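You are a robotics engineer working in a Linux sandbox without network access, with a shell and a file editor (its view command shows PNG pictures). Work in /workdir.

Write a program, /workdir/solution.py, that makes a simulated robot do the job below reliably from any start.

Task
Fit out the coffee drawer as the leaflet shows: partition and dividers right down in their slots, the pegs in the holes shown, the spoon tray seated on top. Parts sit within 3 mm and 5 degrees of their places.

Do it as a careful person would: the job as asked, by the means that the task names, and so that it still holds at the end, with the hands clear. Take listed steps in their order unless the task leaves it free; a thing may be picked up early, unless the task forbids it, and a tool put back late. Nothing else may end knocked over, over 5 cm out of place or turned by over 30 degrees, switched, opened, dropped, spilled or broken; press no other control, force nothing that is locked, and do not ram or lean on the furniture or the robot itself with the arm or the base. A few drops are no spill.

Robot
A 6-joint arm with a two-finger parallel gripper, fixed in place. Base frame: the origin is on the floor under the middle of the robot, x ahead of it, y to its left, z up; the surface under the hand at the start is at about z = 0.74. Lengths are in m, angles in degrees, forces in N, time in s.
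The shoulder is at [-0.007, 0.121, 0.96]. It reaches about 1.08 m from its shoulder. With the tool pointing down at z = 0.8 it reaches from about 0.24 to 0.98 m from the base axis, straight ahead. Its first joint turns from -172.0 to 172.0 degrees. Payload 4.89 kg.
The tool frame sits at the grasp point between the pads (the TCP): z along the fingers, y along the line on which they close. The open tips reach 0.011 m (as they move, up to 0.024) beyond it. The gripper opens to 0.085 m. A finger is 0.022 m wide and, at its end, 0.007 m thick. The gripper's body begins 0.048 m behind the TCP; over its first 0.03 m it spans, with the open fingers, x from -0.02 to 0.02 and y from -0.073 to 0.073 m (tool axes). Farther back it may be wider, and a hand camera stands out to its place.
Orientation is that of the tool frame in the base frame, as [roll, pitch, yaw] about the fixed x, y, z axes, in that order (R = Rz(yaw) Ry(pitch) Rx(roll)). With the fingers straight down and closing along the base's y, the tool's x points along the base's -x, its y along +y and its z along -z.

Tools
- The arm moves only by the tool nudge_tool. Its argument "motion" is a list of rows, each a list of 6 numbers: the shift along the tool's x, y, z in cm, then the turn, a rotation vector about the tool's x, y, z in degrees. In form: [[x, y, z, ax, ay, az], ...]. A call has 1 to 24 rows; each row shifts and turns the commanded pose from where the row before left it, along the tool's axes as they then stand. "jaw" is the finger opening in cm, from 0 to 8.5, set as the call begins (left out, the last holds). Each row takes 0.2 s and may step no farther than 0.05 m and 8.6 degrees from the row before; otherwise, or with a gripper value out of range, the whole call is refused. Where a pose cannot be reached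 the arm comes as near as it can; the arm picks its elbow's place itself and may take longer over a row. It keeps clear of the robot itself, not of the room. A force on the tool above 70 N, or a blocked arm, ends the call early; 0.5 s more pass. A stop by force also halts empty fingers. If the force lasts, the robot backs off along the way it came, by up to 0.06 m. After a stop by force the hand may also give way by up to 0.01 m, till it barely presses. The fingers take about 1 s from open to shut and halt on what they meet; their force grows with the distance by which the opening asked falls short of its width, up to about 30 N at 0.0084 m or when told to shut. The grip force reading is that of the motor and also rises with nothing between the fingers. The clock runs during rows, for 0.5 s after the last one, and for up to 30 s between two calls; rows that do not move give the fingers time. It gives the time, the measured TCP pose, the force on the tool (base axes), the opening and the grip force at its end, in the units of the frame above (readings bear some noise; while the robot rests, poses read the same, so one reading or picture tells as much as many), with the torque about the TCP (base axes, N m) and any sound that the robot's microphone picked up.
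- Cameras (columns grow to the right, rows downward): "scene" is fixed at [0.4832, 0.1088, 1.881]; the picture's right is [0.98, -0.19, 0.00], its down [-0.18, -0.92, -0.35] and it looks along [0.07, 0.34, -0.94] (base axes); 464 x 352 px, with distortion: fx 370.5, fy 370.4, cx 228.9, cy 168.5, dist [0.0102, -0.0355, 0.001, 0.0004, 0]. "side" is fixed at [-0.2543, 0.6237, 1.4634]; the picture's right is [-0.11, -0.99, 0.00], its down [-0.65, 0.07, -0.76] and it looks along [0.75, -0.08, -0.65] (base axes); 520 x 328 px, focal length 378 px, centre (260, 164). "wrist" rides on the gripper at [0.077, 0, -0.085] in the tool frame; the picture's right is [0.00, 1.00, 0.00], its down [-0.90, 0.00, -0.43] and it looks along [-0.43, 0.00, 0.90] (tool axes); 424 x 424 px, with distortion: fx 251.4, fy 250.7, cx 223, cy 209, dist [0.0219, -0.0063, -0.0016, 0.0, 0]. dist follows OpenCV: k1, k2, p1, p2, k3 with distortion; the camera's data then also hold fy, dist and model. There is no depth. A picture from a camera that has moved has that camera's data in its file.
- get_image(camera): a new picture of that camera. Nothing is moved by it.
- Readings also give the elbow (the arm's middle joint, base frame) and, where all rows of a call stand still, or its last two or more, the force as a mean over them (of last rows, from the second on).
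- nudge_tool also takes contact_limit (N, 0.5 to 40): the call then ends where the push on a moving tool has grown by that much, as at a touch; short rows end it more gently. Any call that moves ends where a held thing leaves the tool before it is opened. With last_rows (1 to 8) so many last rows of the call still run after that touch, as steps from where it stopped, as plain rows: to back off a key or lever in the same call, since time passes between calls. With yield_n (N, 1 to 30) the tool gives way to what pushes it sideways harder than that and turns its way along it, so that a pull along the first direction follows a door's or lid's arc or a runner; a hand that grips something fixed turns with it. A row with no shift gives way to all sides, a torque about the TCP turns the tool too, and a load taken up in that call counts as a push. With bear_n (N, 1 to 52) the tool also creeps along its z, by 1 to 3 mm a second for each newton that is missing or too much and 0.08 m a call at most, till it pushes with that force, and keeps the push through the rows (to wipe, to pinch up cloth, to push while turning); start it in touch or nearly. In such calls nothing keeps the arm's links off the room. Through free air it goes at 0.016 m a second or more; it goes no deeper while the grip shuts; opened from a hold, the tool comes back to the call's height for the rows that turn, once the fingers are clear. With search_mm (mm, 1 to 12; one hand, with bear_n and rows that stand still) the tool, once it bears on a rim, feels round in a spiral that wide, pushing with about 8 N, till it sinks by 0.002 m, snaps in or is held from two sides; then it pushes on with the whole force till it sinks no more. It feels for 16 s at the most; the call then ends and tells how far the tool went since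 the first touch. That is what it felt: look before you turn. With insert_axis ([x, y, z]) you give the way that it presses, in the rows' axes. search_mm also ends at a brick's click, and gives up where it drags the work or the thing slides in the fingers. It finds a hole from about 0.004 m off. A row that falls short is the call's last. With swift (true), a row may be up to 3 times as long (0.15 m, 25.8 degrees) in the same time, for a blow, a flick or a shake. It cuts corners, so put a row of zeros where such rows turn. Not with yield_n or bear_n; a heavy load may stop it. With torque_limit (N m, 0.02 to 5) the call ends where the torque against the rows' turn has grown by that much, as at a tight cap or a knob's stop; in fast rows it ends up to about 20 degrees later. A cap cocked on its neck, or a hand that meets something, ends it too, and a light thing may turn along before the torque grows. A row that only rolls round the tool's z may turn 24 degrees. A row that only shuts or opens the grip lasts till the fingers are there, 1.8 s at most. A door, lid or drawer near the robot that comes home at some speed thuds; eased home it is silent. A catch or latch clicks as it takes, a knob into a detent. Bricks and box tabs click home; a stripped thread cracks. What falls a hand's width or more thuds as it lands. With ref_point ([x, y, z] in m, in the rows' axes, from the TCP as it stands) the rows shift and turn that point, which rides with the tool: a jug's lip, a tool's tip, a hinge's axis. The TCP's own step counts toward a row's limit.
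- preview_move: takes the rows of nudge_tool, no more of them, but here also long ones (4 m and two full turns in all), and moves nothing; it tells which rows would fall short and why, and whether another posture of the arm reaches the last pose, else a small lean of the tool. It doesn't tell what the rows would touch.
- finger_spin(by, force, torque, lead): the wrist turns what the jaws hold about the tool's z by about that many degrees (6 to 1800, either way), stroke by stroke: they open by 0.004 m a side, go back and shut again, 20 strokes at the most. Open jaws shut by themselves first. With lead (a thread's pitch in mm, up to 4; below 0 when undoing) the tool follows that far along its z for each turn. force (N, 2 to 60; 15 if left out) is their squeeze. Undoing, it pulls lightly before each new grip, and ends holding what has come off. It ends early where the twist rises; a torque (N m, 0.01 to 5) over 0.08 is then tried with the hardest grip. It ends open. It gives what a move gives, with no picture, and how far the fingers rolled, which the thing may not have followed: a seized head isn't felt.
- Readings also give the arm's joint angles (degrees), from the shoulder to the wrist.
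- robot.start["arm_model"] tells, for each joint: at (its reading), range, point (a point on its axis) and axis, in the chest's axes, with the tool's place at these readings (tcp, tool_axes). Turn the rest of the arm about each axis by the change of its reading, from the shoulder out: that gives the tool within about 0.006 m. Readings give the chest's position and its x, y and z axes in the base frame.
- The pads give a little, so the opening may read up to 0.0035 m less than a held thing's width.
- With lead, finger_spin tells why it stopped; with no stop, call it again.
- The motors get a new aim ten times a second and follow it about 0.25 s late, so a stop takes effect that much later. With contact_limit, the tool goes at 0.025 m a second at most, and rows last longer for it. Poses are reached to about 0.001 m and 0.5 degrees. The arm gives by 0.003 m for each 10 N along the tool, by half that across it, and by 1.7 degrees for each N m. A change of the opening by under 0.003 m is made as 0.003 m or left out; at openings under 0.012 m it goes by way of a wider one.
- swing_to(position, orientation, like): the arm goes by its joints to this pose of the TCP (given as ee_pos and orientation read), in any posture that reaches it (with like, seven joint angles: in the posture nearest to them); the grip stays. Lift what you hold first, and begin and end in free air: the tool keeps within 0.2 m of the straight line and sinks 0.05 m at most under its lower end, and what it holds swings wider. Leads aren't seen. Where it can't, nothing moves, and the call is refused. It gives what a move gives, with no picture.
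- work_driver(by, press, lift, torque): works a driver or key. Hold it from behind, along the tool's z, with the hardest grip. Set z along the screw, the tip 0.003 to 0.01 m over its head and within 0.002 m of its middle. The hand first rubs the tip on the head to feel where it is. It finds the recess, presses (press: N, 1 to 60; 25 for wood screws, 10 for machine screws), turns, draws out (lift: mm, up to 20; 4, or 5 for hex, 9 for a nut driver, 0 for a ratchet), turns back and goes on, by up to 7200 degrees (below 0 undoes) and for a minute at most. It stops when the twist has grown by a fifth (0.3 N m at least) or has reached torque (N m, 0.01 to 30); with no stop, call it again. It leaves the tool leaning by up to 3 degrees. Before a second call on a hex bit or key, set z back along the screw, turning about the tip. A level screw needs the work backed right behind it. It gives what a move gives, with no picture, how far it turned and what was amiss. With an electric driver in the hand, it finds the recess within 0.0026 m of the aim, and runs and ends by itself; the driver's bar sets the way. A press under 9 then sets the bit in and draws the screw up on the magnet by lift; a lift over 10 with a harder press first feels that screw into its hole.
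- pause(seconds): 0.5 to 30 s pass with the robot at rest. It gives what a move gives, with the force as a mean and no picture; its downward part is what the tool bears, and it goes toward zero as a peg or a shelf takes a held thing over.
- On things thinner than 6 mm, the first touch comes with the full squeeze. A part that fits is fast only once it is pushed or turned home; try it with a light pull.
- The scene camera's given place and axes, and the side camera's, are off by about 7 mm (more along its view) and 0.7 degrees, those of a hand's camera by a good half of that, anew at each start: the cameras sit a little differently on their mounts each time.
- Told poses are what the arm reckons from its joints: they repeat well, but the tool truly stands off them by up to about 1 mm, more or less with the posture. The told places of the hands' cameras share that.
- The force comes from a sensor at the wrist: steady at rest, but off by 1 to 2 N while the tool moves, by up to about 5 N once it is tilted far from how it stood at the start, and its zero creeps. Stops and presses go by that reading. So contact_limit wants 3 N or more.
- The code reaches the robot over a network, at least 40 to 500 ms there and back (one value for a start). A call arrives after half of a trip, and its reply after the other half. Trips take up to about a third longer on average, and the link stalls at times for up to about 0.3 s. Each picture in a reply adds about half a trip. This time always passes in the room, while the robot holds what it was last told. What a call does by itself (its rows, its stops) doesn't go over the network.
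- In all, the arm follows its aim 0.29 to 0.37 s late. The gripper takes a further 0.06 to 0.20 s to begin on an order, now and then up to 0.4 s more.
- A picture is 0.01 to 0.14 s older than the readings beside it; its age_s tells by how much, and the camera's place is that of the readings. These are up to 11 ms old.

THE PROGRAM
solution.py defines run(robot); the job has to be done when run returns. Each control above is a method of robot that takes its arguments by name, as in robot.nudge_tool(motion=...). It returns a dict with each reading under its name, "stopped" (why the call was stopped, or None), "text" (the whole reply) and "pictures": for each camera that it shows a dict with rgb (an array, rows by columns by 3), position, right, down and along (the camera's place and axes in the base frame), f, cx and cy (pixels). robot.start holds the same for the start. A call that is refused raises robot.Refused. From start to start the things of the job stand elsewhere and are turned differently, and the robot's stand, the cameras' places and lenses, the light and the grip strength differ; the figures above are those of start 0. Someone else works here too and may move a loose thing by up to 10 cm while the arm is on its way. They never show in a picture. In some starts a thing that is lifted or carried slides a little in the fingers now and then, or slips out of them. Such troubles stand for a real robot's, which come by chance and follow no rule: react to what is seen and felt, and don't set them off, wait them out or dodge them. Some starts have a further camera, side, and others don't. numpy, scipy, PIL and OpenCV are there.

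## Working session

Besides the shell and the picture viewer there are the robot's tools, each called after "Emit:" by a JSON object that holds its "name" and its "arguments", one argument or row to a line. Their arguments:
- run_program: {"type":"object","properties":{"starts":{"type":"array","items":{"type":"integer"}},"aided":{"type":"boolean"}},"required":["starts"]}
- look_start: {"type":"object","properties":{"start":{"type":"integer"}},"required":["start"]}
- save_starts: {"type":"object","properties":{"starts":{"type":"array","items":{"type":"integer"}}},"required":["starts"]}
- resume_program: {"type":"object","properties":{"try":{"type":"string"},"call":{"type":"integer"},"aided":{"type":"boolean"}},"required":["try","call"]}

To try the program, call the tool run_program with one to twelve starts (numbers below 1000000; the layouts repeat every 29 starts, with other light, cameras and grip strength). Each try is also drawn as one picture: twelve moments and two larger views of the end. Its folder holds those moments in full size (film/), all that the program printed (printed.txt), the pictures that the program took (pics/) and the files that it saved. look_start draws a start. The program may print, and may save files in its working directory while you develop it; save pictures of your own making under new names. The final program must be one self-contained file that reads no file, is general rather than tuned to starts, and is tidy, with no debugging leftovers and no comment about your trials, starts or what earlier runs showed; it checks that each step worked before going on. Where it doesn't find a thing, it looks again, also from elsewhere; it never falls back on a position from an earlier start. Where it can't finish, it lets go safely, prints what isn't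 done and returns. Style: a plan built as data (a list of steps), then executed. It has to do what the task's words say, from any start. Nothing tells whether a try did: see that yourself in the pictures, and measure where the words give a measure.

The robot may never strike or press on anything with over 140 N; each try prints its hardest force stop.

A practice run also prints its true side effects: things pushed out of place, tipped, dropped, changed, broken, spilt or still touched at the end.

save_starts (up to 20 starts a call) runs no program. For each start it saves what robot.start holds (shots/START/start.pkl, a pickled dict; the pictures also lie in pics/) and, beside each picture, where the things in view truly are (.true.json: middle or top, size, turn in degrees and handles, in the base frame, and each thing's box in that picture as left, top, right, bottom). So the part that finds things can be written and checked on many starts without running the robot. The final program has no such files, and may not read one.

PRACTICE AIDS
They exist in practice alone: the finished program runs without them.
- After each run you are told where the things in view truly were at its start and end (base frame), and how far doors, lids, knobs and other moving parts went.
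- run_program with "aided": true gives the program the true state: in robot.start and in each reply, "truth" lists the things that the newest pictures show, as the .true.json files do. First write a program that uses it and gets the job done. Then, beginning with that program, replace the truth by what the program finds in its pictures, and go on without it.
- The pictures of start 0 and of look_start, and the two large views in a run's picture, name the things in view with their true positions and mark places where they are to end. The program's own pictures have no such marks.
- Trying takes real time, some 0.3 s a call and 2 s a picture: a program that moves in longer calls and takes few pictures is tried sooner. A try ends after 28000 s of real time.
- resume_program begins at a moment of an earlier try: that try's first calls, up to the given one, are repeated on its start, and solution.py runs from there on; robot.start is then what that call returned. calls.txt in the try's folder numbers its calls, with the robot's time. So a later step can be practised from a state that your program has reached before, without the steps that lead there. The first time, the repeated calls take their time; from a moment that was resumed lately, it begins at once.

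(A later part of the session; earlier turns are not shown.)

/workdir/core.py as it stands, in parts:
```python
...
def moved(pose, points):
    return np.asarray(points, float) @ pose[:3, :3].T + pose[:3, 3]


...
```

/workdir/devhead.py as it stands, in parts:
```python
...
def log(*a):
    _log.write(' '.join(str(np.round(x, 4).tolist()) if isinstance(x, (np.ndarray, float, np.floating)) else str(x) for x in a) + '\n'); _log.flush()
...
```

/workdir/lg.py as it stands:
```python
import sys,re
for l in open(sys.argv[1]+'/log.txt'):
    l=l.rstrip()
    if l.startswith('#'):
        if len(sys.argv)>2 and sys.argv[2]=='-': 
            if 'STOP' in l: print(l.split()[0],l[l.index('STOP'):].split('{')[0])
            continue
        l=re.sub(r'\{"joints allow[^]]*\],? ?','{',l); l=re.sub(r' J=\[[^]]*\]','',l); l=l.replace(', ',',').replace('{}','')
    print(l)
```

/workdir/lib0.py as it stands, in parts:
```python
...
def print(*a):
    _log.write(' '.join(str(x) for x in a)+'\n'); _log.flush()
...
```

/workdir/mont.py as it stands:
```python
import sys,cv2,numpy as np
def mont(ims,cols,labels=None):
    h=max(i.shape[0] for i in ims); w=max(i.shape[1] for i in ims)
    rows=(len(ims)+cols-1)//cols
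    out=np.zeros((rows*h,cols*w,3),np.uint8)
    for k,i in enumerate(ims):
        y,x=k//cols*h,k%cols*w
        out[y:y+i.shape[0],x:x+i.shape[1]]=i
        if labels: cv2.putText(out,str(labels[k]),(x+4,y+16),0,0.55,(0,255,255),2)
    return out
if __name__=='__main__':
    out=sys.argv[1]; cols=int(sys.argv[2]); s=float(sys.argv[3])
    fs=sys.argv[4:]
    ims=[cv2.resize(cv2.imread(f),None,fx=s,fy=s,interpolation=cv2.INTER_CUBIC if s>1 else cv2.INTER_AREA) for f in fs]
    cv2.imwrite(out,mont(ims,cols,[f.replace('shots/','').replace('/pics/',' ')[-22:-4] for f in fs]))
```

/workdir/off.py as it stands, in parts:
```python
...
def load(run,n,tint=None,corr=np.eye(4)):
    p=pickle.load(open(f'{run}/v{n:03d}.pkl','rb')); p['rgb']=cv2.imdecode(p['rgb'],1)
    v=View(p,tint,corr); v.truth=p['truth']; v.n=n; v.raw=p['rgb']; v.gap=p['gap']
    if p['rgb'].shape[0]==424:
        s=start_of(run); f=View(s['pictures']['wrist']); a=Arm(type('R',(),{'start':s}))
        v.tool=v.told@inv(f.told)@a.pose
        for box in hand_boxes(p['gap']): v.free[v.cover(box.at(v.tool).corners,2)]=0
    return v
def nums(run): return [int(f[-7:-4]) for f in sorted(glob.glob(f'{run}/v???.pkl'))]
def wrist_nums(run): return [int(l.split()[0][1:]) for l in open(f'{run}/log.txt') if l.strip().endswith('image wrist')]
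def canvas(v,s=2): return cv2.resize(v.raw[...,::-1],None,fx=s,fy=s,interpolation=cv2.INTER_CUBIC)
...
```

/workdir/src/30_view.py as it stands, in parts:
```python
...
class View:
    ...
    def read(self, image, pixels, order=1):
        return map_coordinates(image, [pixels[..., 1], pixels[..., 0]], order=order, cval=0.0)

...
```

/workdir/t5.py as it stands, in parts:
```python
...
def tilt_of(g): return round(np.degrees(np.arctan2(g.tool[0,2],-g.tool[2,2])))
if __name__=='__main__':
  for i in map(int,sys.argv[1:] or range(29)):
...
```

```bash
cd /workdir; python3 lg.py runs/018_start1 - | grep -v "STOP stopped in row .: the force on the tool ch" | cut -c1-130 | sed 's/, /,/g'
```

```text
leaflet [-90.0,276.0,0.0] [0.0,0.0,2.0] 0.6545
cal 7 [0.6,-1.2,-2.9] [0.07,-0.09,-0.23] [630.2,410.7,-0.1] [0.0,-0.0,-38.72] 0.1677
rack [-449.0,53.0,0.0] [0.0,0.0,82.0] 0.9101
racked 0 [1.5,-1.4,0.0] [0.0,0.0,0.52] 0.9997 0.9185 417
racked 1 [1.3,-1.4,0.0] [0.0,0.0,0.48] 0.9874 1.0 411
racked 2 [1.0,-1.4,0.0] [0.0,0.0,0.46] 0.9385 0.9797 386
racked 3 [0.4,-1.4,0.0] [0.0,0.0,0.43] 0.8841 0.9968 315
racked 4 [0.1,-1.4,0.0] [0.0,0.0,0.4] 0.9367 1.0 307
racked 5 [-0.3,-1.5,0.0] [0.0,0.0,0.4] 0.9419 0.9967 298
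loose peg block [197.7,8.2,750.0] [0.0,0.0,89.85]
loose spoon tray [366.2,-31.5,758.0] [0.0,0.0,13.01]
loose peg [157.9,-175.1,780.0] [0.0,0.0,0.0]
loose peg [197.9,-19.1,789.0] [0.0,0.0,0.0]
loose peg [198.2,34.7,789.0] [0.0,0.0,0.0]
loose peg [258.3,95.1,751.0] [0.32,90.0,-0.32]
take partition [-20.0,0.0,33.5] [0.0,180.0,0.0] 0.023 10.5012
seen partition [0.5,0.0,0.0] [0.0,0.0,-0.04] 0.9976 416
ref [0.2,0.4,-0.1] [-0.0,0.18,0.17] 1.0 160
inhand [0.1,-0.0,1.4] [-0.0,0.65,-0.06] 1.0 159
rim ('[-1.1,-0.0,0.0] [0.0,0.0,0.17]',0.2,29)
  stage 0.069 True 69.0 [0.0,-0.2,0.0] [-0.04,0.01,-0.02]
  stage 0.065 True 65.2 [-0.0,-0.1,0.5] [0.04,0.02,0.06]
  stage 0.06 True 60.0 [-0.0,-0.1,0.2] [-0.03,-0.03,0.05]
  stage 0.05 True 50.0 [-0.1,0.2,0.1] [0.05,-0.04,-0.04]
  stage 0.03 True 30.4 [-0.2,-0.2,-0.4] [-0.02,0.01,0.01]
  stage 0.01 True 10.1 [0.5,-0.0,0.5] [0.07,-0.16,0.02]
  stage -0.008 False 0.0 [0.2,0.1,-0.5] [-0.04,-0.11,-0.01]
lowered [0.0,0.0] 0.0
track [-0.1,0.1,0.0] [0.0,0.0,-0.04] 0.9987 793
verify partition [0.0,-0.1,-0.3] [0.39,-0.0,-0.09] 0.7055 424
take long divider [-20.0,0.0,23.4] [0.0,180.0,0.0] 0.02 10.3908
seen long divider [0.0,0.2,0.0] [0.0,0.0,-0.01] 0.939 385
ref [0.0,0.5,0.8] [-0.0,-0.31,0.08] 0.9797 241
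inhand [-1.1,-0.2,6.8] [-0.0,7.91,0.05] 0.9547 232
rim ('[1.1,-0.3,0.0] [0.0,0.0,-0.1]',0.28,97)
SLID
  stage 0.069 True 69.7 [-0.6,-0.1,-0.2] [-0.07,-0.06,-0.01]
  stage 0.065 True 65.7 [-1.4,-0.1,-0.3] [-0.06,0.02,-0.02]
  stage 0.06 True 60.8 [-1.2,-0.3,-0.5] [-0.07,-0.09,-0.03]
  stage 0.05 False 60.5 [0.1,-0.3,-1.0] [-0.06,-0.12,-0.03]
lowered [0.0,0.0] 60.4922
inhand [-0.0,-0.2,0.0] [0.0,-0.02,0.04] 0.9588 233
rim ('[0.9,2.1,0.0] [0.0,0.0,-0.13]',0.29,114)
  stage 0.069 True 69.1 [0.1,0.1,0.1] [0.05,-0.07,0.01]
  stage 0.065 True 65.3 [0.3,0.5,0.2] [0.05,-0.07,0.0]
  stage 0.06 True 60.1 [0.4,0.2,0.0] [0.05,-0.12,0.0]
  stage 0.05 True 49.8 [0.2,0.4,-0.1] [0.06,-0.03,0.03]
  stage 0.03 True 30.0 [0.4,0.0,0.1] [-0.01,-0.07,0.01]
  stage 0.01 True 10.2 [0.4,-0.1,-0.1] [0.02,-0.09,0.03]
  stage -0.008 False 0.4 [0.2,-0.0,-0.2] [-0.03,-0.11,-0.02]
lowered [0.0,0.0] 0.3922
track [-0.2,-0.1,0.0] [0.0,0.0,0.02] 1.0 487
verify right long divider [0.5,0.4,0.1] [-0.0,0.04,0.14] 0.983 579
take long divider [-20.0,0.0,23.4] [0.0,180.0,0.0] 0.02 10.3836
seen long divider [-0.1,-0.0,0.0] [0.0,0.0,0.01] 0.9877 403
ref [-0.3,0.4,0.6] [0.0,0.62,0.1] 0.9274 230
inhand [0.6,-0.2,6.7] [0.01,7.91,0.06] 0.9518 237
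rim ('[0.4,0.1,0.0] [0.0,0.0,0.01]',0.38,135)
SLID
  stage 0.069 True 69.4 [-0.4,-0.4,0.2] [-0.07,0.04,-0.0]
  stage 0.065 True 65.3 [-0.8,-0.3,0.2] [-0.07,0.07,0.01]
  stage 0.06 True 60.2 [-0.7,-0.1,-0.0] [0.01,0.02,0.02]
  stage 0.05 True 50.3 [-0.2,0.4,-0.2] [0.07,-0.02,-0.01]
  stage 0.03 True 31.7 [-1.5,1.6,-3.4] [-0.05,-0.29,0.12]
  stage 0.01 False 20.7 [0.5,1.9,-0.8] [-0.06,-0.2,0.1]
lowered [0.0,0.0] 20.6802
inhand [3.2,-0.1,1.0] [0.04,-12.51,0.14] 0.9639 240
rim ('[0.6,-0.6,0.0] [0.0,0.0,-0.01]',0.99,376)
SLID
  stage 0.069 True 69.1 [-0.1,0.2,0.1] [-0.01,0.01,-0.01]
  stage 0.065 True 65.1 [-0.2,0.3,-0.2] [0.01,0.03,-0.02]
  stage 0.06 True 60.1 [0.1,-0.0,0.4] [0.01,0.0,-0.01]
  stage 0.05 True 50.2 [-1.7,0.4,-1.1] [-0.01,0.03,0.03]
  stage 0.03 True 30.8 [-0.3,0.6,-3.0] [-0.1,-0.25,0.11]
  stage 0.01 False 21.2 [1.7,2.2,-0.6] [-0.06,-0.22,0.03]
lowered [0.0,0.0] 21.163
inhand [3.8,-0.3,4.8] [-0.03,-6.39,0.12] 0.888 222
rim ('[0.4,-0.1,0.0] [0.0,0.0,-0.01]',0.48,164)
SLID
  stage 0.069 True 68.7 [-0.3,0.2,0.1] [0.07,0.06,-0.01]
  stage 0.065 True 64.8 [0.1,0.0,0.2] [0.0,-0.03,0.0]
  stage 0.06 True 59.7 [0.6,0.3,0.0] [0.05,-0.09,-0.0]
  stage 0.05 True 49.6 [0.2,-0.0,0.2] [0.03,0.02,-0.0]
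  stage 0.03 True 33.1 [-1.1,-0.6,-7.4] [0.06,-0.4,0.02]
  stage 0.01 False 19.4 [-3.0,1.0,-0.8] [0.06,-0.22,-0.01]
lowered [0.0,0.0] 19.3585
PUT BACK
inhand [7.1,-0.1,-5.2] [0.06,-17.58,-0.17] 0.9818 216
rim ('[1.5,0.0,0.0] [0.0,0.0,0.1]',1.0,150)
SLID
#173 STOP stopped in row 10: the force on the tool changed by as much as was asked; the commanded pose now lies on the row's line,
take long divider [-20.0,0.0,23.4] [0.0,180.0,0.0] 0.02 10.3837
seen long divider [0.7,0.1,0.0] [0.0,0.0,0.15] 0.9756 399
ref [-0.3,0.4,0.7] [0.0,0.47,0.05] 0.9762 246
inhand [-0.0,-0.1,-0.5] [-0.01,0.24,0.03] 0.9409 239
rim ('[0.6,1.0,0.0] [0.0,0.0,0.03]',0.43,132)
  stage 0.069 True 69.2 [-0.1,2.0,-1.2] [-0.12,-0.13,0.0]
  stage 0.065 True 65.1 [0.3,0.8,-0.5] [-0.01,-0.04,-0.05]
  stage 0.06 True 59.8 [0.0,0.1,-0.9] [-0.09,-0.03,-0.04]
  stage 0.05 True 50.4 [0.7,0.7,-0.8] [0.0,-0.06,0.07]
  stage 0.03 True 30.1 [-0.2,-0.2,-0.4] [-0.01,-0.03,0.05]
  stage 0.01 True 10.5 [-0.2,-0.1,-0.4] [-0.02,0.0,0.01]
  stage -0.008 False 0.1 [0.6,0.0,-1.0] [0.01,-0.23,-0.0]
lowered [0.0,0.0] 0.0989
track [-0.3,-0.2,0.0] [0.0,0.0,-0.01] 0.9963 268
verify left long divider [0.5,1.1,-0.2] [0.18,0.06,-0.12] 0.9746 576
take cross divider [-0.8,0.0,23.4] [0.0,180.0,0.0] 0.02 10.0859
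seen cross divider [-0.1,-0.0,0.0] [0.0,0.0,0.08] 0.9973 369
ref [-0.4,0.4,1.2] [0.0,1.56,0.11] 0.9825 168
inhand [0.9,0.1,-2.9] [-0.0,-2.12,-0.05] 0.8218 143
rim ('[0.2,-0.7,0.0] [0.0,0.0,-0.05]',1.0,479)
SLID
butt -0.0077
  stage 0.058 True 57.5 [-0.3,-0.6,0.4] [-0.07,0.04,-0.01]
  stage 0.046 True 45.6 [0.6,-0.1,0.3] [-0.04,-0.05,-0.0]
  stage 0.029 True 29.0 [3.3,-0.7,-1.0] [-0.03,-0.1,-0.0]
  stage 0.02 False 25.4 [0.3,-0.3,-0.2] [-0.07,0.01,-0.04]
lowered [0.0,0.0] 25.4066
inhand [-0.9,0.1,-0.2] [0.0,-0.24,-0.1] 0.7941 135
rim ('[0.3,-0.5,0.0] [0.0,0.0,-0.02]',1.0,475)
butt -0.04
  stage 0.058 True 57.3 [0.1,-0.5,-0.3] [-0.06,0.0,-0.03]
  stage 0.046 True 45.5 [1.2,0.3,-0.5] [0.04,0.02,-0.04]
  stage 0.029 True 28.0 [1.4,-0.4,0.2] [-0.03,-0.06,-0.03]
  stage 0.02 True 19.4 [0.5,-0.2,0.2] [-0.02,-0.07,-0.02]
  stage 0.01 True 9.4 [-0.0,-0.5,0.0] [-0.07,0.03,-0.02]
  stage -0.008 False 2.9 [0.2,-0.5,-1.0] [-0.04,-0.17,-0.04]
lowered [0.0,0.0] 2.9066
track [-0.2,-0.2,0.0] [0.0,0.0,0.04] 1.0 372
verify middle cross divider [-0.0,0.2,0.9] [0.15,-0.18,0.21] 0.9461 474
take cross divider [-0.8,0.0,29.4] [0.0,180.0,0.0] 0.02 9.5982
seen cross divider [-0.1,0.1,0.0] [0.0,0.0,0.1] 1.0 357
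ref [-0.4,0.4,-0.5] [0.0,0.44,0.1] 1.0 171
inhand [1.7,0.1,-1.3] [0.0,-0.86,-0.1] 0.8315 148
rim ('[0.3,-0.4,0.0] [0.0,0.0,-0.02]',1.0,358)
SLID
butt 1.6339
  stage 0.058 True 58.0 [0.0,-0.0,-0.1] [0.01,-0.03,-0.01]
  stage 0.046 True 46.2 [0.1,0.2,-0.3] [0.01,-0.01,-0.03]
  stage 0.029 True 28.6 [0.5,0.1,-0.0] [0.01,-0.02,0.0]
  stage 0.02 True 20.0 [0.1,0.3,0.4] [0.09,0.0,-0.02]
  stage 0.01 True 10.0 [0.5,0.2,-0.4] [0.04,-0.01,-0.04]
  stage -0.008 False 1.8 [0.0,0.1,-0.4] [0.03,-0.12,-0.02]
lowered [0.0,0.0] 1.8184
track [-0.1,-0.3,0.0] [0.0,0.0,0.01] 1.0 343
verify back cross divider [-0.0,-0.4,2.4] [0.78,-0.18,0.1] 0.9304 468
NOT SEATED
track [-0.1,-0.3,0.0] [0.0,0.0,0.1] 1.0 344
verify back cross divider [0.0,-0.0,1.2] [0.78,-0.04,0.11] 0.9363 470
take cross divider [-0.8,0.0,29.4] [0.0,180.0,0.0] 0.02 9.5911
seen cross divider [-0.0,0.1,0.0] [0.0,0.0,0.09] 1.0 357
ref [-0.2,0.2,0.1] [0.0,0.02,0.18] 0.924 158
inhand [1.5,0.3,-2.1] [0.0,-0.6,-0.17] 0.8156 146
rim ('[0.4,-0.1,0.0] [0.0,0.0,-0.0]',0.99,314)
SLID
butt 1.3352
  stage 0.058 True 57.7 [-0.5,-0.8,0.0] [-0.13,0.05,0.02]
  stage 0.046 True 46.0 [-0.4,-0.7,-0.1] [-0.13,0.06,-0.01]
  stage 0.029 True 29.1 [-0.4,-0.7,-0.1] [-0.13,0.08,-0.03]
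  stage 0.02 True 19.8 [0.1,-0.3,-0.2] [-0.09,0.07,0.02]
  stage 0.01 True 10.0 [0.3,-0.6,0.3] [-0.07,0.01,0.01]
  stage -0.008 False 2.4 [0.3,1.4,-1.1] [-0.09,-0.08,0.03]
lowered [0.0,0.0] 2.4396
track [-0.1,-0.2,0.0] [0.0,0.0,-0.0] 1.0 349
verify front cross divider [-0.0,-0.2,1.2] [0.59,-0.23,-0.03] 0.9402 472
take peg [-0.0,0.0,24.2] [0.0,180.0,0.0] 0.044 7.8851
seen peg [-0.2,-0.3,0.0] [0.0,0.0,0.0] 0.8455 93
ref [0.9,-0.2,-0.8] [0.0,-2.47,0.05] 0.8769 57
inhand [-1.7,0.1,1.5] [0.01,1.15,0.03] 0.8594 55
rim ('[0.0,-0.3,0.0] [0.0,0.0,0.1]',0.77,43)
SLID
  stage 0.006 True 6.0 [1.2,-0.8,0.2] [0.08,-0.03,0.02]
  stage -0.008 False -2.0 [0.1,0.1,-0.5] [0.09,-0.09,0.03]
lowered [0.0,0.0] -1.9831
track [-0.2,-0.1,0.0] [0.0,0.0,0.06] 0.9523 818
verify back left peg [-0.7,0.2,-1.6] [1.05,0.78,-0.0] 0.7445 102
take peg [-0.0,0.0,24.2] [0.0,180.0,0.0] 0.044 7.855
seen peg [-0.4,0.2,0.0] [0.0,0.0,0.0] 0.9135 95
ref [-0.1,0.0,-1.4] [0.0,-0.23,0.01] 1.0 46
inhand [1.2,0.2,0.8] [0.0,-1.93,0.02] 0.8906 57
rim ('[-1.2,-0.4,0.0] [0.0,0.0,0.09]',1.0,56)
SLID
  stage 0.006 True 6.0 [-0.9,-0.3,-0.2] [-0.04,0.03,-0.02]
  stage -0.008 False -0.8 [-0.4,0.0,-0.3] [-0.0,0.05,-0.01]
lowered [0.0,0.0] -0.8356
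track [-0.0,-0.1,0.0] [0.0,0.0,0.0] 0.9506 769
verify back right peg [-0.2,0.2,-1.6] [1.25,0.11,-0.0] 0.7333 110
take peg [-0.0,0.0,24.2] [0.0,180.0,0.0] 0.044 7.8266
seen peg [0.2,-0.7,0.0] [0.0,0.0,0.0] 0.8198 91
ref [-1.0,0.1,0.6] [-0.0,-0.8,-0.0] 0.8095 51
inhand [1.1,0.2,-0.9] [-0.0,-1.24,0.06] 1.0 64
rim ('[-0.0,0.0,0.0] [0.0,0.0,0.0]',0.0,0)
  stage 0.006 True 5.9 [-0.2,0.1,0.1] [0.05,0.05,-0.01]
  stage -0.008 False -0.6 [-0.1,-0.4,-0.2] [-0.04,0.06,-0.01]
lowered [0.0,0.0] -0.6015
track [-0.0,-0.1,0.0] [0.0,0.0,-0.01] 0.9413 658
verify front left peg [-0.0,0.4,-1.8] [0.69,0.96,-0.0] 0.7266 101
restage
take peg [16.8,0.0,-8.8] [-0.0,-100.0,-0.0] 0.044 -6.1167
seen peg [0.0,-0.4,-0.1] [-0.05,0.0,0.0] 0.859 134
ref [0.2,0.1,0.6] [-0.11,1.73,0.02] 0.9423 98
inhand [-0.2,-0.1,0.3] [-0.11,-0.13,0.02] 0.9417 97
rim ('[-0.0,0.0,0.0] [0.0,0.0,0.0]',0.0,0)
#404 STOP stopped in row 10: the force on the tool changed by as much as was asked; the commanded pose now lies on the row's line,
take peg [16.6,0.0,15.6] [-0.0,-130.0,-0.0] 0.044 0.598
seen peg [0.0,-1.6,0.3] [0.55,0.0,0.0] 0.9492 112
seen peg [0.0,0.1,-0.3] [-0.16,-0.0,-0.0] 0.8571 96
ref [-0.8,-0.0,1.8] [0.01,-0.03,-0.01] 1.0 51
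inhand [-0.1,0.3,1.1] [-0.01,0.36,0.01] 0.8704 47
rim ('[-0.1,-0.5,0.0] [0.0,0.0,0.05]',1.0,85)
  stage 0.006 False 9.5 [0.9,0.3,-0.4] [0.03,-0.06,-0.01]
lowered [0.0,0.0] 9.5179
  stage 0.006 True 6.1 [2.8,-1.4,-0.3] [0.16,0.07,0.04]
  stage -0.008 False -1.4 [0.9,-1.1,0.9] [0.15,0.05,0.02]
lowered [2.0,0.0] -1.3821
track [-0.0,0.0,0.0] [0.0,0.0,0.03] 0.9352 592
verify front right peg [0.2,0.4,-2.0] [1.6,-1.12,-0.0] 0.6554 97
take spoon tray [-16.0,0.0,14.0] [0.0,180.0,0.0] 0.072 5.356
seen spoon tray [0.3,0.3,0.0] [0.0,0.0,0.08] 0.984 430
seen spoon tray [-0.2,-0.2,0.0] [0.0,0.0,-0.0] 0.9691 471
ref [-1.1,0.4,0.9] [-0.0,0.14,0.43] 0.9768 253
inhand [-0.0,-0.3,0.5] [-0.0,0.34,0.13] 0.9846 255
rim ('[0.8,0.1,0.0] [0.0,0.0,-0.01]',0.23,98)
  stage 0.004 True 4.2 [-0.6,-0.3,-0.3] [-0.06,0.04,-0.0]
  stage -0.008 False 0.5 [-0.1,-0.1,-0.8] [-0.03,-0.01,-0.01]
lowered [0.0,0.0] 0.5021
track [-0.2,-0.1,0.0] [0.0,0.0,0.07] 1.0 264
verify spoon tray [-0.3,0.2,-0.2] [0.62,0.24,0.1] 0.9258 674
```

```bash
cd /workdir && cat > ih.py <<'E'
import sys
from off import *
def sights(run):
    L=open(run+'/log.txt').read().split('\n'); n=None
    for l in L:
        if l.endswith('image wrist'): n=int(l.split()[0][1:])
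        if l.startswith('take'): take=l
        if l.startswith(('inhand','ref')): yield n,l,take
def held_truth(v):
    return min(((norm(moved(inv(v.tool),t['centre'])),t) for t in v.truth if 'centre' in t),key=lambda x:x[0])[1]
if __name__=='__main__':
  for run in sys.argv[1:]:
    for n,l,take in sights(run):
        v=load(run,n); t=held_truth(v)
        ext=t['foot_top_z'][1]-t['foot_top_z'][0]
        print(run[5:],n,t['name'][:8],(moved(inv(v.tool),t['centre'])*1000).round(1),t.get('tilt'),round(ext*1000),'toolpitch',round(np.degrees(np.arcsin(v.tool[2,0])),1),l.replace(', ',','))
E
python3 ih.py runs/018_start1 | head -24;  python3 ih.py runs/018_start3 | cut -c5-
```

```text
018_start1 38 drawer p [-20.5  -1.1  33.2] 0 70 toolpitch 0.2 ref [0.2,0.4,-0.1] [-0.0,0.18,0.17] 1.0 160
018_start1 41 drawer p [-20.1  -0.6  33.7] 0 71 toolpitch 0.1 inhand [0.1,-0.0,1.4] [-0.0,0.65,-0.06] 1.0 159
018_start1 69 long div [-20.6  -0.4  23.7] 0 50 toolpitch 0.2 ref [0.0,0.5,0.8] [-0.0,-0.31,0.08] 0.9797 241
018_start1 72 long div [-20.8  -0.2  29.8] 4 65 toolpitch -0.1 inhand [-1.1,-0.2,6.8] [-0.0,7.91,0.05] 0.9547 232
018_start1 86 long div [-20.4  -0.3  29.1] 4 64 toolpitch -7.8 inhand [-0.0,-0.2,0.0] [0.0,-0.02,0.04] 0.9588 233
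018_start1 114 long div [-21.7   0.   23.9] 0 50 toolpitch -0.1 ref [-0.3,0.4,0.6] [0.0,0.62,0.1] 0.9274 230
018_start1 117 long div [-20.8  -0.3  23.9] 0 50 toolpitch -0.2 inhand [0.6,-0.2,6.7] [0.01,7.91,0.06] 0.9518 237
018_start1 135 long div [-21.4  -0.7  19.7] 20 120 toolpitch -8.1 inhand [3.2,-0.1,1.0] [0.04,-12.51,0.14] 0.9639 240
018_start1 153 long div [-21.5  -0.3  17. ] 19 118 toolpitch 4.6 inhand [3.8,-0.3,4.8] [-0.03,-6.39,0.12] 0.888 222
018_start1 171 long div [-21.2  -0.1  15.4] 20 121 toolpitch 10.8 inhand [7.1,-0.1,-5.2] [0.06,-17.58,-0.17] 0.9818 216
018_start1 181 long div [-21.   -0.3  23.5] 0 50 toolpitch 0.0 ref [-0.3,0.4,0.7] [0.0,0.47,0.05] 0.9762 246
018_start1 184 long div [-19.6  -0.3  23.5] 0 50 toolpitch -0.1 inhand [-0.0,-0.1,-0.5] [-0.01,0.24,0.03] 0.9409 239
018_start1 212 cross di [-0.9 -0.5 23.7] 0 50 toolpitch -0.1 ref [-0.4,0.4,1.2] [0.0,1.56,0.11] 0.9825 168
018_start1 215 cross di [-1.3  0.1 23.8] 0 51 toolpitch -0.1 inhand [0.9,0.1,-2.9] [-0.0,-2.12,-0.05] 0.8218 143
018_start1 233 cross di [-0.8  0.2 23.7] 2 57 toolpitch 1.9 inhand [-0.9,0.1,-0.2] [0.0,-0.24,-0.1] 0.7941 135
018_start1 263 cross di [-2.4 -0.3 29.3] 0 50 toolpitch -0.2 ref [-0.4,0.4,-0.5] [0.0,0.44,0.1] 1.0 171
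018_start1 266 cross di [-1.6  0.1 29.8] 0 50 toolpitch -0.5 inhand [1.7,0.1,-1.3] [0.0,-0.86,-0.1] 0.8315 148
018_start1 300 cross di [-1.5 -0.8 29.5] 0 50 toolpitch -0.1 ref [-0.2,0.2,0.1] [0.0,0.02,0.18] 0.924 158
018_start1 303 cross di [-2.5 -0.2 30.2] 0 50 toolpitch -0.3 inhand [1.5,0.3,-2.1] [0.0,-0.6,-0.17] 0.8156 146
018_start1 333 saucer p [ 1.6 -0.4 29.1] 1 69 toolpitch -0.1 ref [0.9,-0.2,-0.8] [0.0,-2.47,0.05] 0.8769 57
018_start1 336 saucer p [ 1.3 -0.4 29.5] 1 70 toolpitch -0.1 inhand [-1.7,0.1,1.5] [0.01,1.15,0.03] 0.8594 55
018_start1 354 saucer p [ 0.3 -0.8 29.6] 0 69 toolpitch -0.2 ref [-0.1,0.0,-1.4] [0.0,-0.23,0.01] 1.0 46
018_start1 357 saucer p [-0.3 -0.1 29.8] 0 70 toolpitch -0.2 inhand [1.2,0.2,0.8] [0.0,-1.93,0.02] 0.8906 57
018_start1 375 saucer p [ 1.3  0.2 29.1] 0 69 toolpitch -0.1 ref [-1.0,0.1,0.6] [-0.0,-0.8,-0.0] 0.8095 51
start3 38 drawer p [-21.4  -0.2  33.5] 0 70 toolpitch -0.1 ref [-0.4,-0.2,-0.3] [0.0,0.13,0.1] 1.0 169
start3 41 drawer p [-21.2  -0.2  33.3] 0 70 toolpitch -0.1 inhand [0.4,-0.1,5.9] [0.02,4.68,0.05] 1.0 171
start3 59 drawer p [-23.3  -0.1  26. ] 20 139 toolpitch -4.6 inhand [5.4,0.1,-1.1] [0.01,-15.96,-0.09] 1.0 205
start3 77 drawer p [-23.2  -0.5  18.3] 20 141 toolpitch 11.1 inhand [5.1,0.1,-1.9] [0.05,-15.35,-0.16] 0.9879 245
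start3 91 drawer p [-24.1  -0.   17.6] 5 89 toolpitch 26.6 inhand [3.4,0.0,-5.2] [0.1,-4.64,-0.18] 0.9965 282
start3 101 drawer p [-20.5   0.   33.6] 0 70 toolpitch 0.0 ref [0.4,-0.2,-0.5] [0.0,0.06,0.05] 1.0 172
start3 104 drawer p [-20.8   0.4  33.7] 0 70 toolpitch 0.1 inhand [0.1,-0.1,2.5] [-0.0,1.74,0.1] 1.0 170
start3 120 drawer p [-21.3  -0.5  29.5] 11 109 toolpitch -1.6 inhand [2.9,0.0,1.4] [0.01,-7.04,-0.01] 1.0 192
start3 136 drawer p [-21.9  -0.5  25.2] 13 117 toolpitch 5.1 inhand [2.9,0.1,0.6] [0.01,-7.75,-0.05] 0.9953 213
start3 152 drawer p [-22.9  -0.4  21.3] 13 118 toolpitch 13.1 inhand [5.0,-0.0,-3.7] [-0.02,-11.19,0.05] 0.996 250
start3 162 drawer p [-20.2  -0.7  34.5] 0 70 toolpitch -0.1 ref [0.2,-0.0,-0.8] [0.0,-0.05,0.12] 1.0 171
start3 165 drawer p [-20.2  -0.3  34.9] 0 71 toolpitch -0.1 inhand [0.2,-0.2,3.3] [-0.0,2.23,0.03] 1.0 169
start3 181 drawer p [-21.3   0.4  30.7] 10 106 toolpitch -2.6 inhand [2.4,-0.2,1.7] [0.01,-5.2,-0.03] 0.9892 184
start3 197 drawer p [-21.9  -0.6  26.9] 13 117 toolpitch 2.7 inhand [2.5,-0.1,0.5] [0.02,-7.05,-0.13] 0.9951 204
start3 215 drawer p [-22.7   0.2  22.9] 14 120 toolpitch 9.8 inhand [3.5,-0.2,-3.3] [0.03,-9.24,-0.05] 1.0 232
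start3 225 drawer p [-20.1  -0.   35.1] 0 70 toolpitch 0.1 ref [-0.0,-0.2,-0.5] [-0.0,0.12,0.15] 1.0 172
start3 228 drawer p [-20.2  -0.7  35.3] 0 70 toolpitch 0.0 inhand [0.2,-0.1,5.5] [0.02,4.26,0.02] 1.0 173
start3 246 drawer p [-23.   -0.4  27.9] 20 140 toolpitch -4.1 inhand [6.1,0.0,-2.0] [0.02,-17.39,-0.04] 0.9952 209
start3 262 drawer p [-23.8   0.2  24.4] 9 104 toolpitch 13.2 inhand [1.0,0.1,0.1] [0.04,-4.24,-0.13] 1.0 221
start3 278 drawer p [-24.2  -0.3  22. ] 10 105 toolpitch 17.4 inhand [3.3,0.1,-2.0] [0.06,-6.81,-0.13] 1.0 244
start3 288 drawer p [-20.5  -0.1  34.2] 0 70 toolpitch 0.2 ref [-0.1,-0.2,-0.7] [-0.0,0.18,0.09] 1.0 172
start3 291 drawer p [-20.9  -0.   34. ] 0 70 toolpitch 0.1 inhand [0.2,-0.1,2.8] [-0.0,1.72,0.04] 1.0 170
start3 319 long div [-20.5   0.2  24.7] 0 50 toolpitch 0.1 ref [0.1,0.1,1.0] [0.0,0.51,-0.07] 0.9673 266
start3 322 long div [-21.1  -0.7  24.4] 0 51 toolpitch 0.0 inhand [0.1,-0.4,0.1] [0.0,-0.22,0.26] 0.9504 268
start3 350 long div [-20.7  -0.4  24.2] 0 50 toolpitch -0.0 ref [0.3,-0.1,0.7] [0.0,0.09,0.04] 0.9634 263
start3 353 long div [-21.3  -0.2  24.2] 0 50 toolpitch -0.1 inhand [0.2,-0.2,6.5] [0.01,7.24,0.1] 0.9253 260
start3 371 long div [-21.7  -0.3  20. ] 20 119 toolpitch -7.1 inhand [3.2,0.1,1.5] [-0.0,-11.87,-0.07] 0.9231 252
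start3 389 long div [-20.9   0.   17.6] 20 120 toolpitch 4.4 inhand [8.7,-0.1,-4.1] [0.01,-18.85,-0.02] 0.9476 235
start3 417 cross di [-0.8 -0.2 23.7] 0 50 toolpitch 0.0 ref [-0.2,-0.1,-2.0] [0.0,-0.86,0.0] 0.9946 184
start3 420 cross di [-0.1  0.2 24.1] 0 51 toolpitch 0.2 inhand [-0.2,0.0,-0.5] [-0.0,0.13,0.05] 0.7935 146
start3 450 cross di [-0.4 -0.1 29.9] 0 50 toolpitch 0.1 ref [0.0,-0.1,-0.7] [0.0,0.64,-0.02] 1.0 186
start3 453 cross di [ 0.1  0.1 29.5] 0 51 toolpitch -0.1 inhand [0.3,-0.1,-3.6] [-0.01,-2.88,0.14] 0.8229 158
start3 487 cross di [-1.5 -0.3 29.5] 0 50 toolpitch 0.1 ref [-0.1,-0.3,-0.8] [0.0,0.55,0.16] 1.0 183
start3 490 cross di [-1.2 -0.2 29.6] 0 50 toolpitch 0.1 inhand [-0.2,0.1,-0.7] [-0.0,0.38,-0.06] 0.8333 150
start3 520 saucer p [ 0.1  0.5 29.4] 1 69 toolpitch -0.0 ref [2.7,-0.4,-2.1] [0.0,-3.17,0.02] 1.0 68
start3 523 saucer p [-0.6 -0.3 29.8] 0 70 toolpitch -0.2 inhand [-1.0,0.1,0.7] [0.0,0.47,-0.01] 0.8824 60
start3 541 saucer p [ 1.2 -0.3 29.5] 0 69 toolpitch -0.1 ref [2.5,-0.4,-1.3] [0.0,-2.66,0.05] 0.9722 70
start3 544 saucer p [ 0.9 -0.6 29.8] 0 69 toolpitch 0.0 inhand [0.5,0.0,-0.7] [0.0,-0.59,-0.07] 0.9718 69
start3 562 saucer p [ 0.1 -0.3 29. ] 0 69 toolpitch -0.1 ref [1.6,0.1,-1.6] [0.0,-2.64,0.01] 0.9571 67
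start3 565 saucer p [ 0.8  0.3 29.3] 0 70 toolpitch 0.0 inhand [0.2,0.0,-0.2] [-0.0,-1.14,0.01] 0.9643 54
start3 592 saucer p [-0.8 -0.4 29.2] 1 69 toolpitch -0.0 ref [0.9,-0.2,-0.5] [-0.0,0.96,-0.01] 0.3056 22
start3 595 saucer p [-0.5 -0.2 29.3] 1 69 toolpitch 0.2 inhand [1.1,-0.5,-0.3] [-0.0,-2.02,-0.05] 0.8923 58
start3 615 spoon tr [-14.6  -0.4  18. ] 0 28 toolpitch -0.0 ref [0.2,-0.2,1.0] [0.0,0.18,0.22] 0.9043 274
start3 619 spoon tr [-14.8   0.1  17.9] 0 28 toolpitch -0.1 inhand [0.0,0.0,-0.2] [0.0,-0.21,-0.04] 0.9133 274
```

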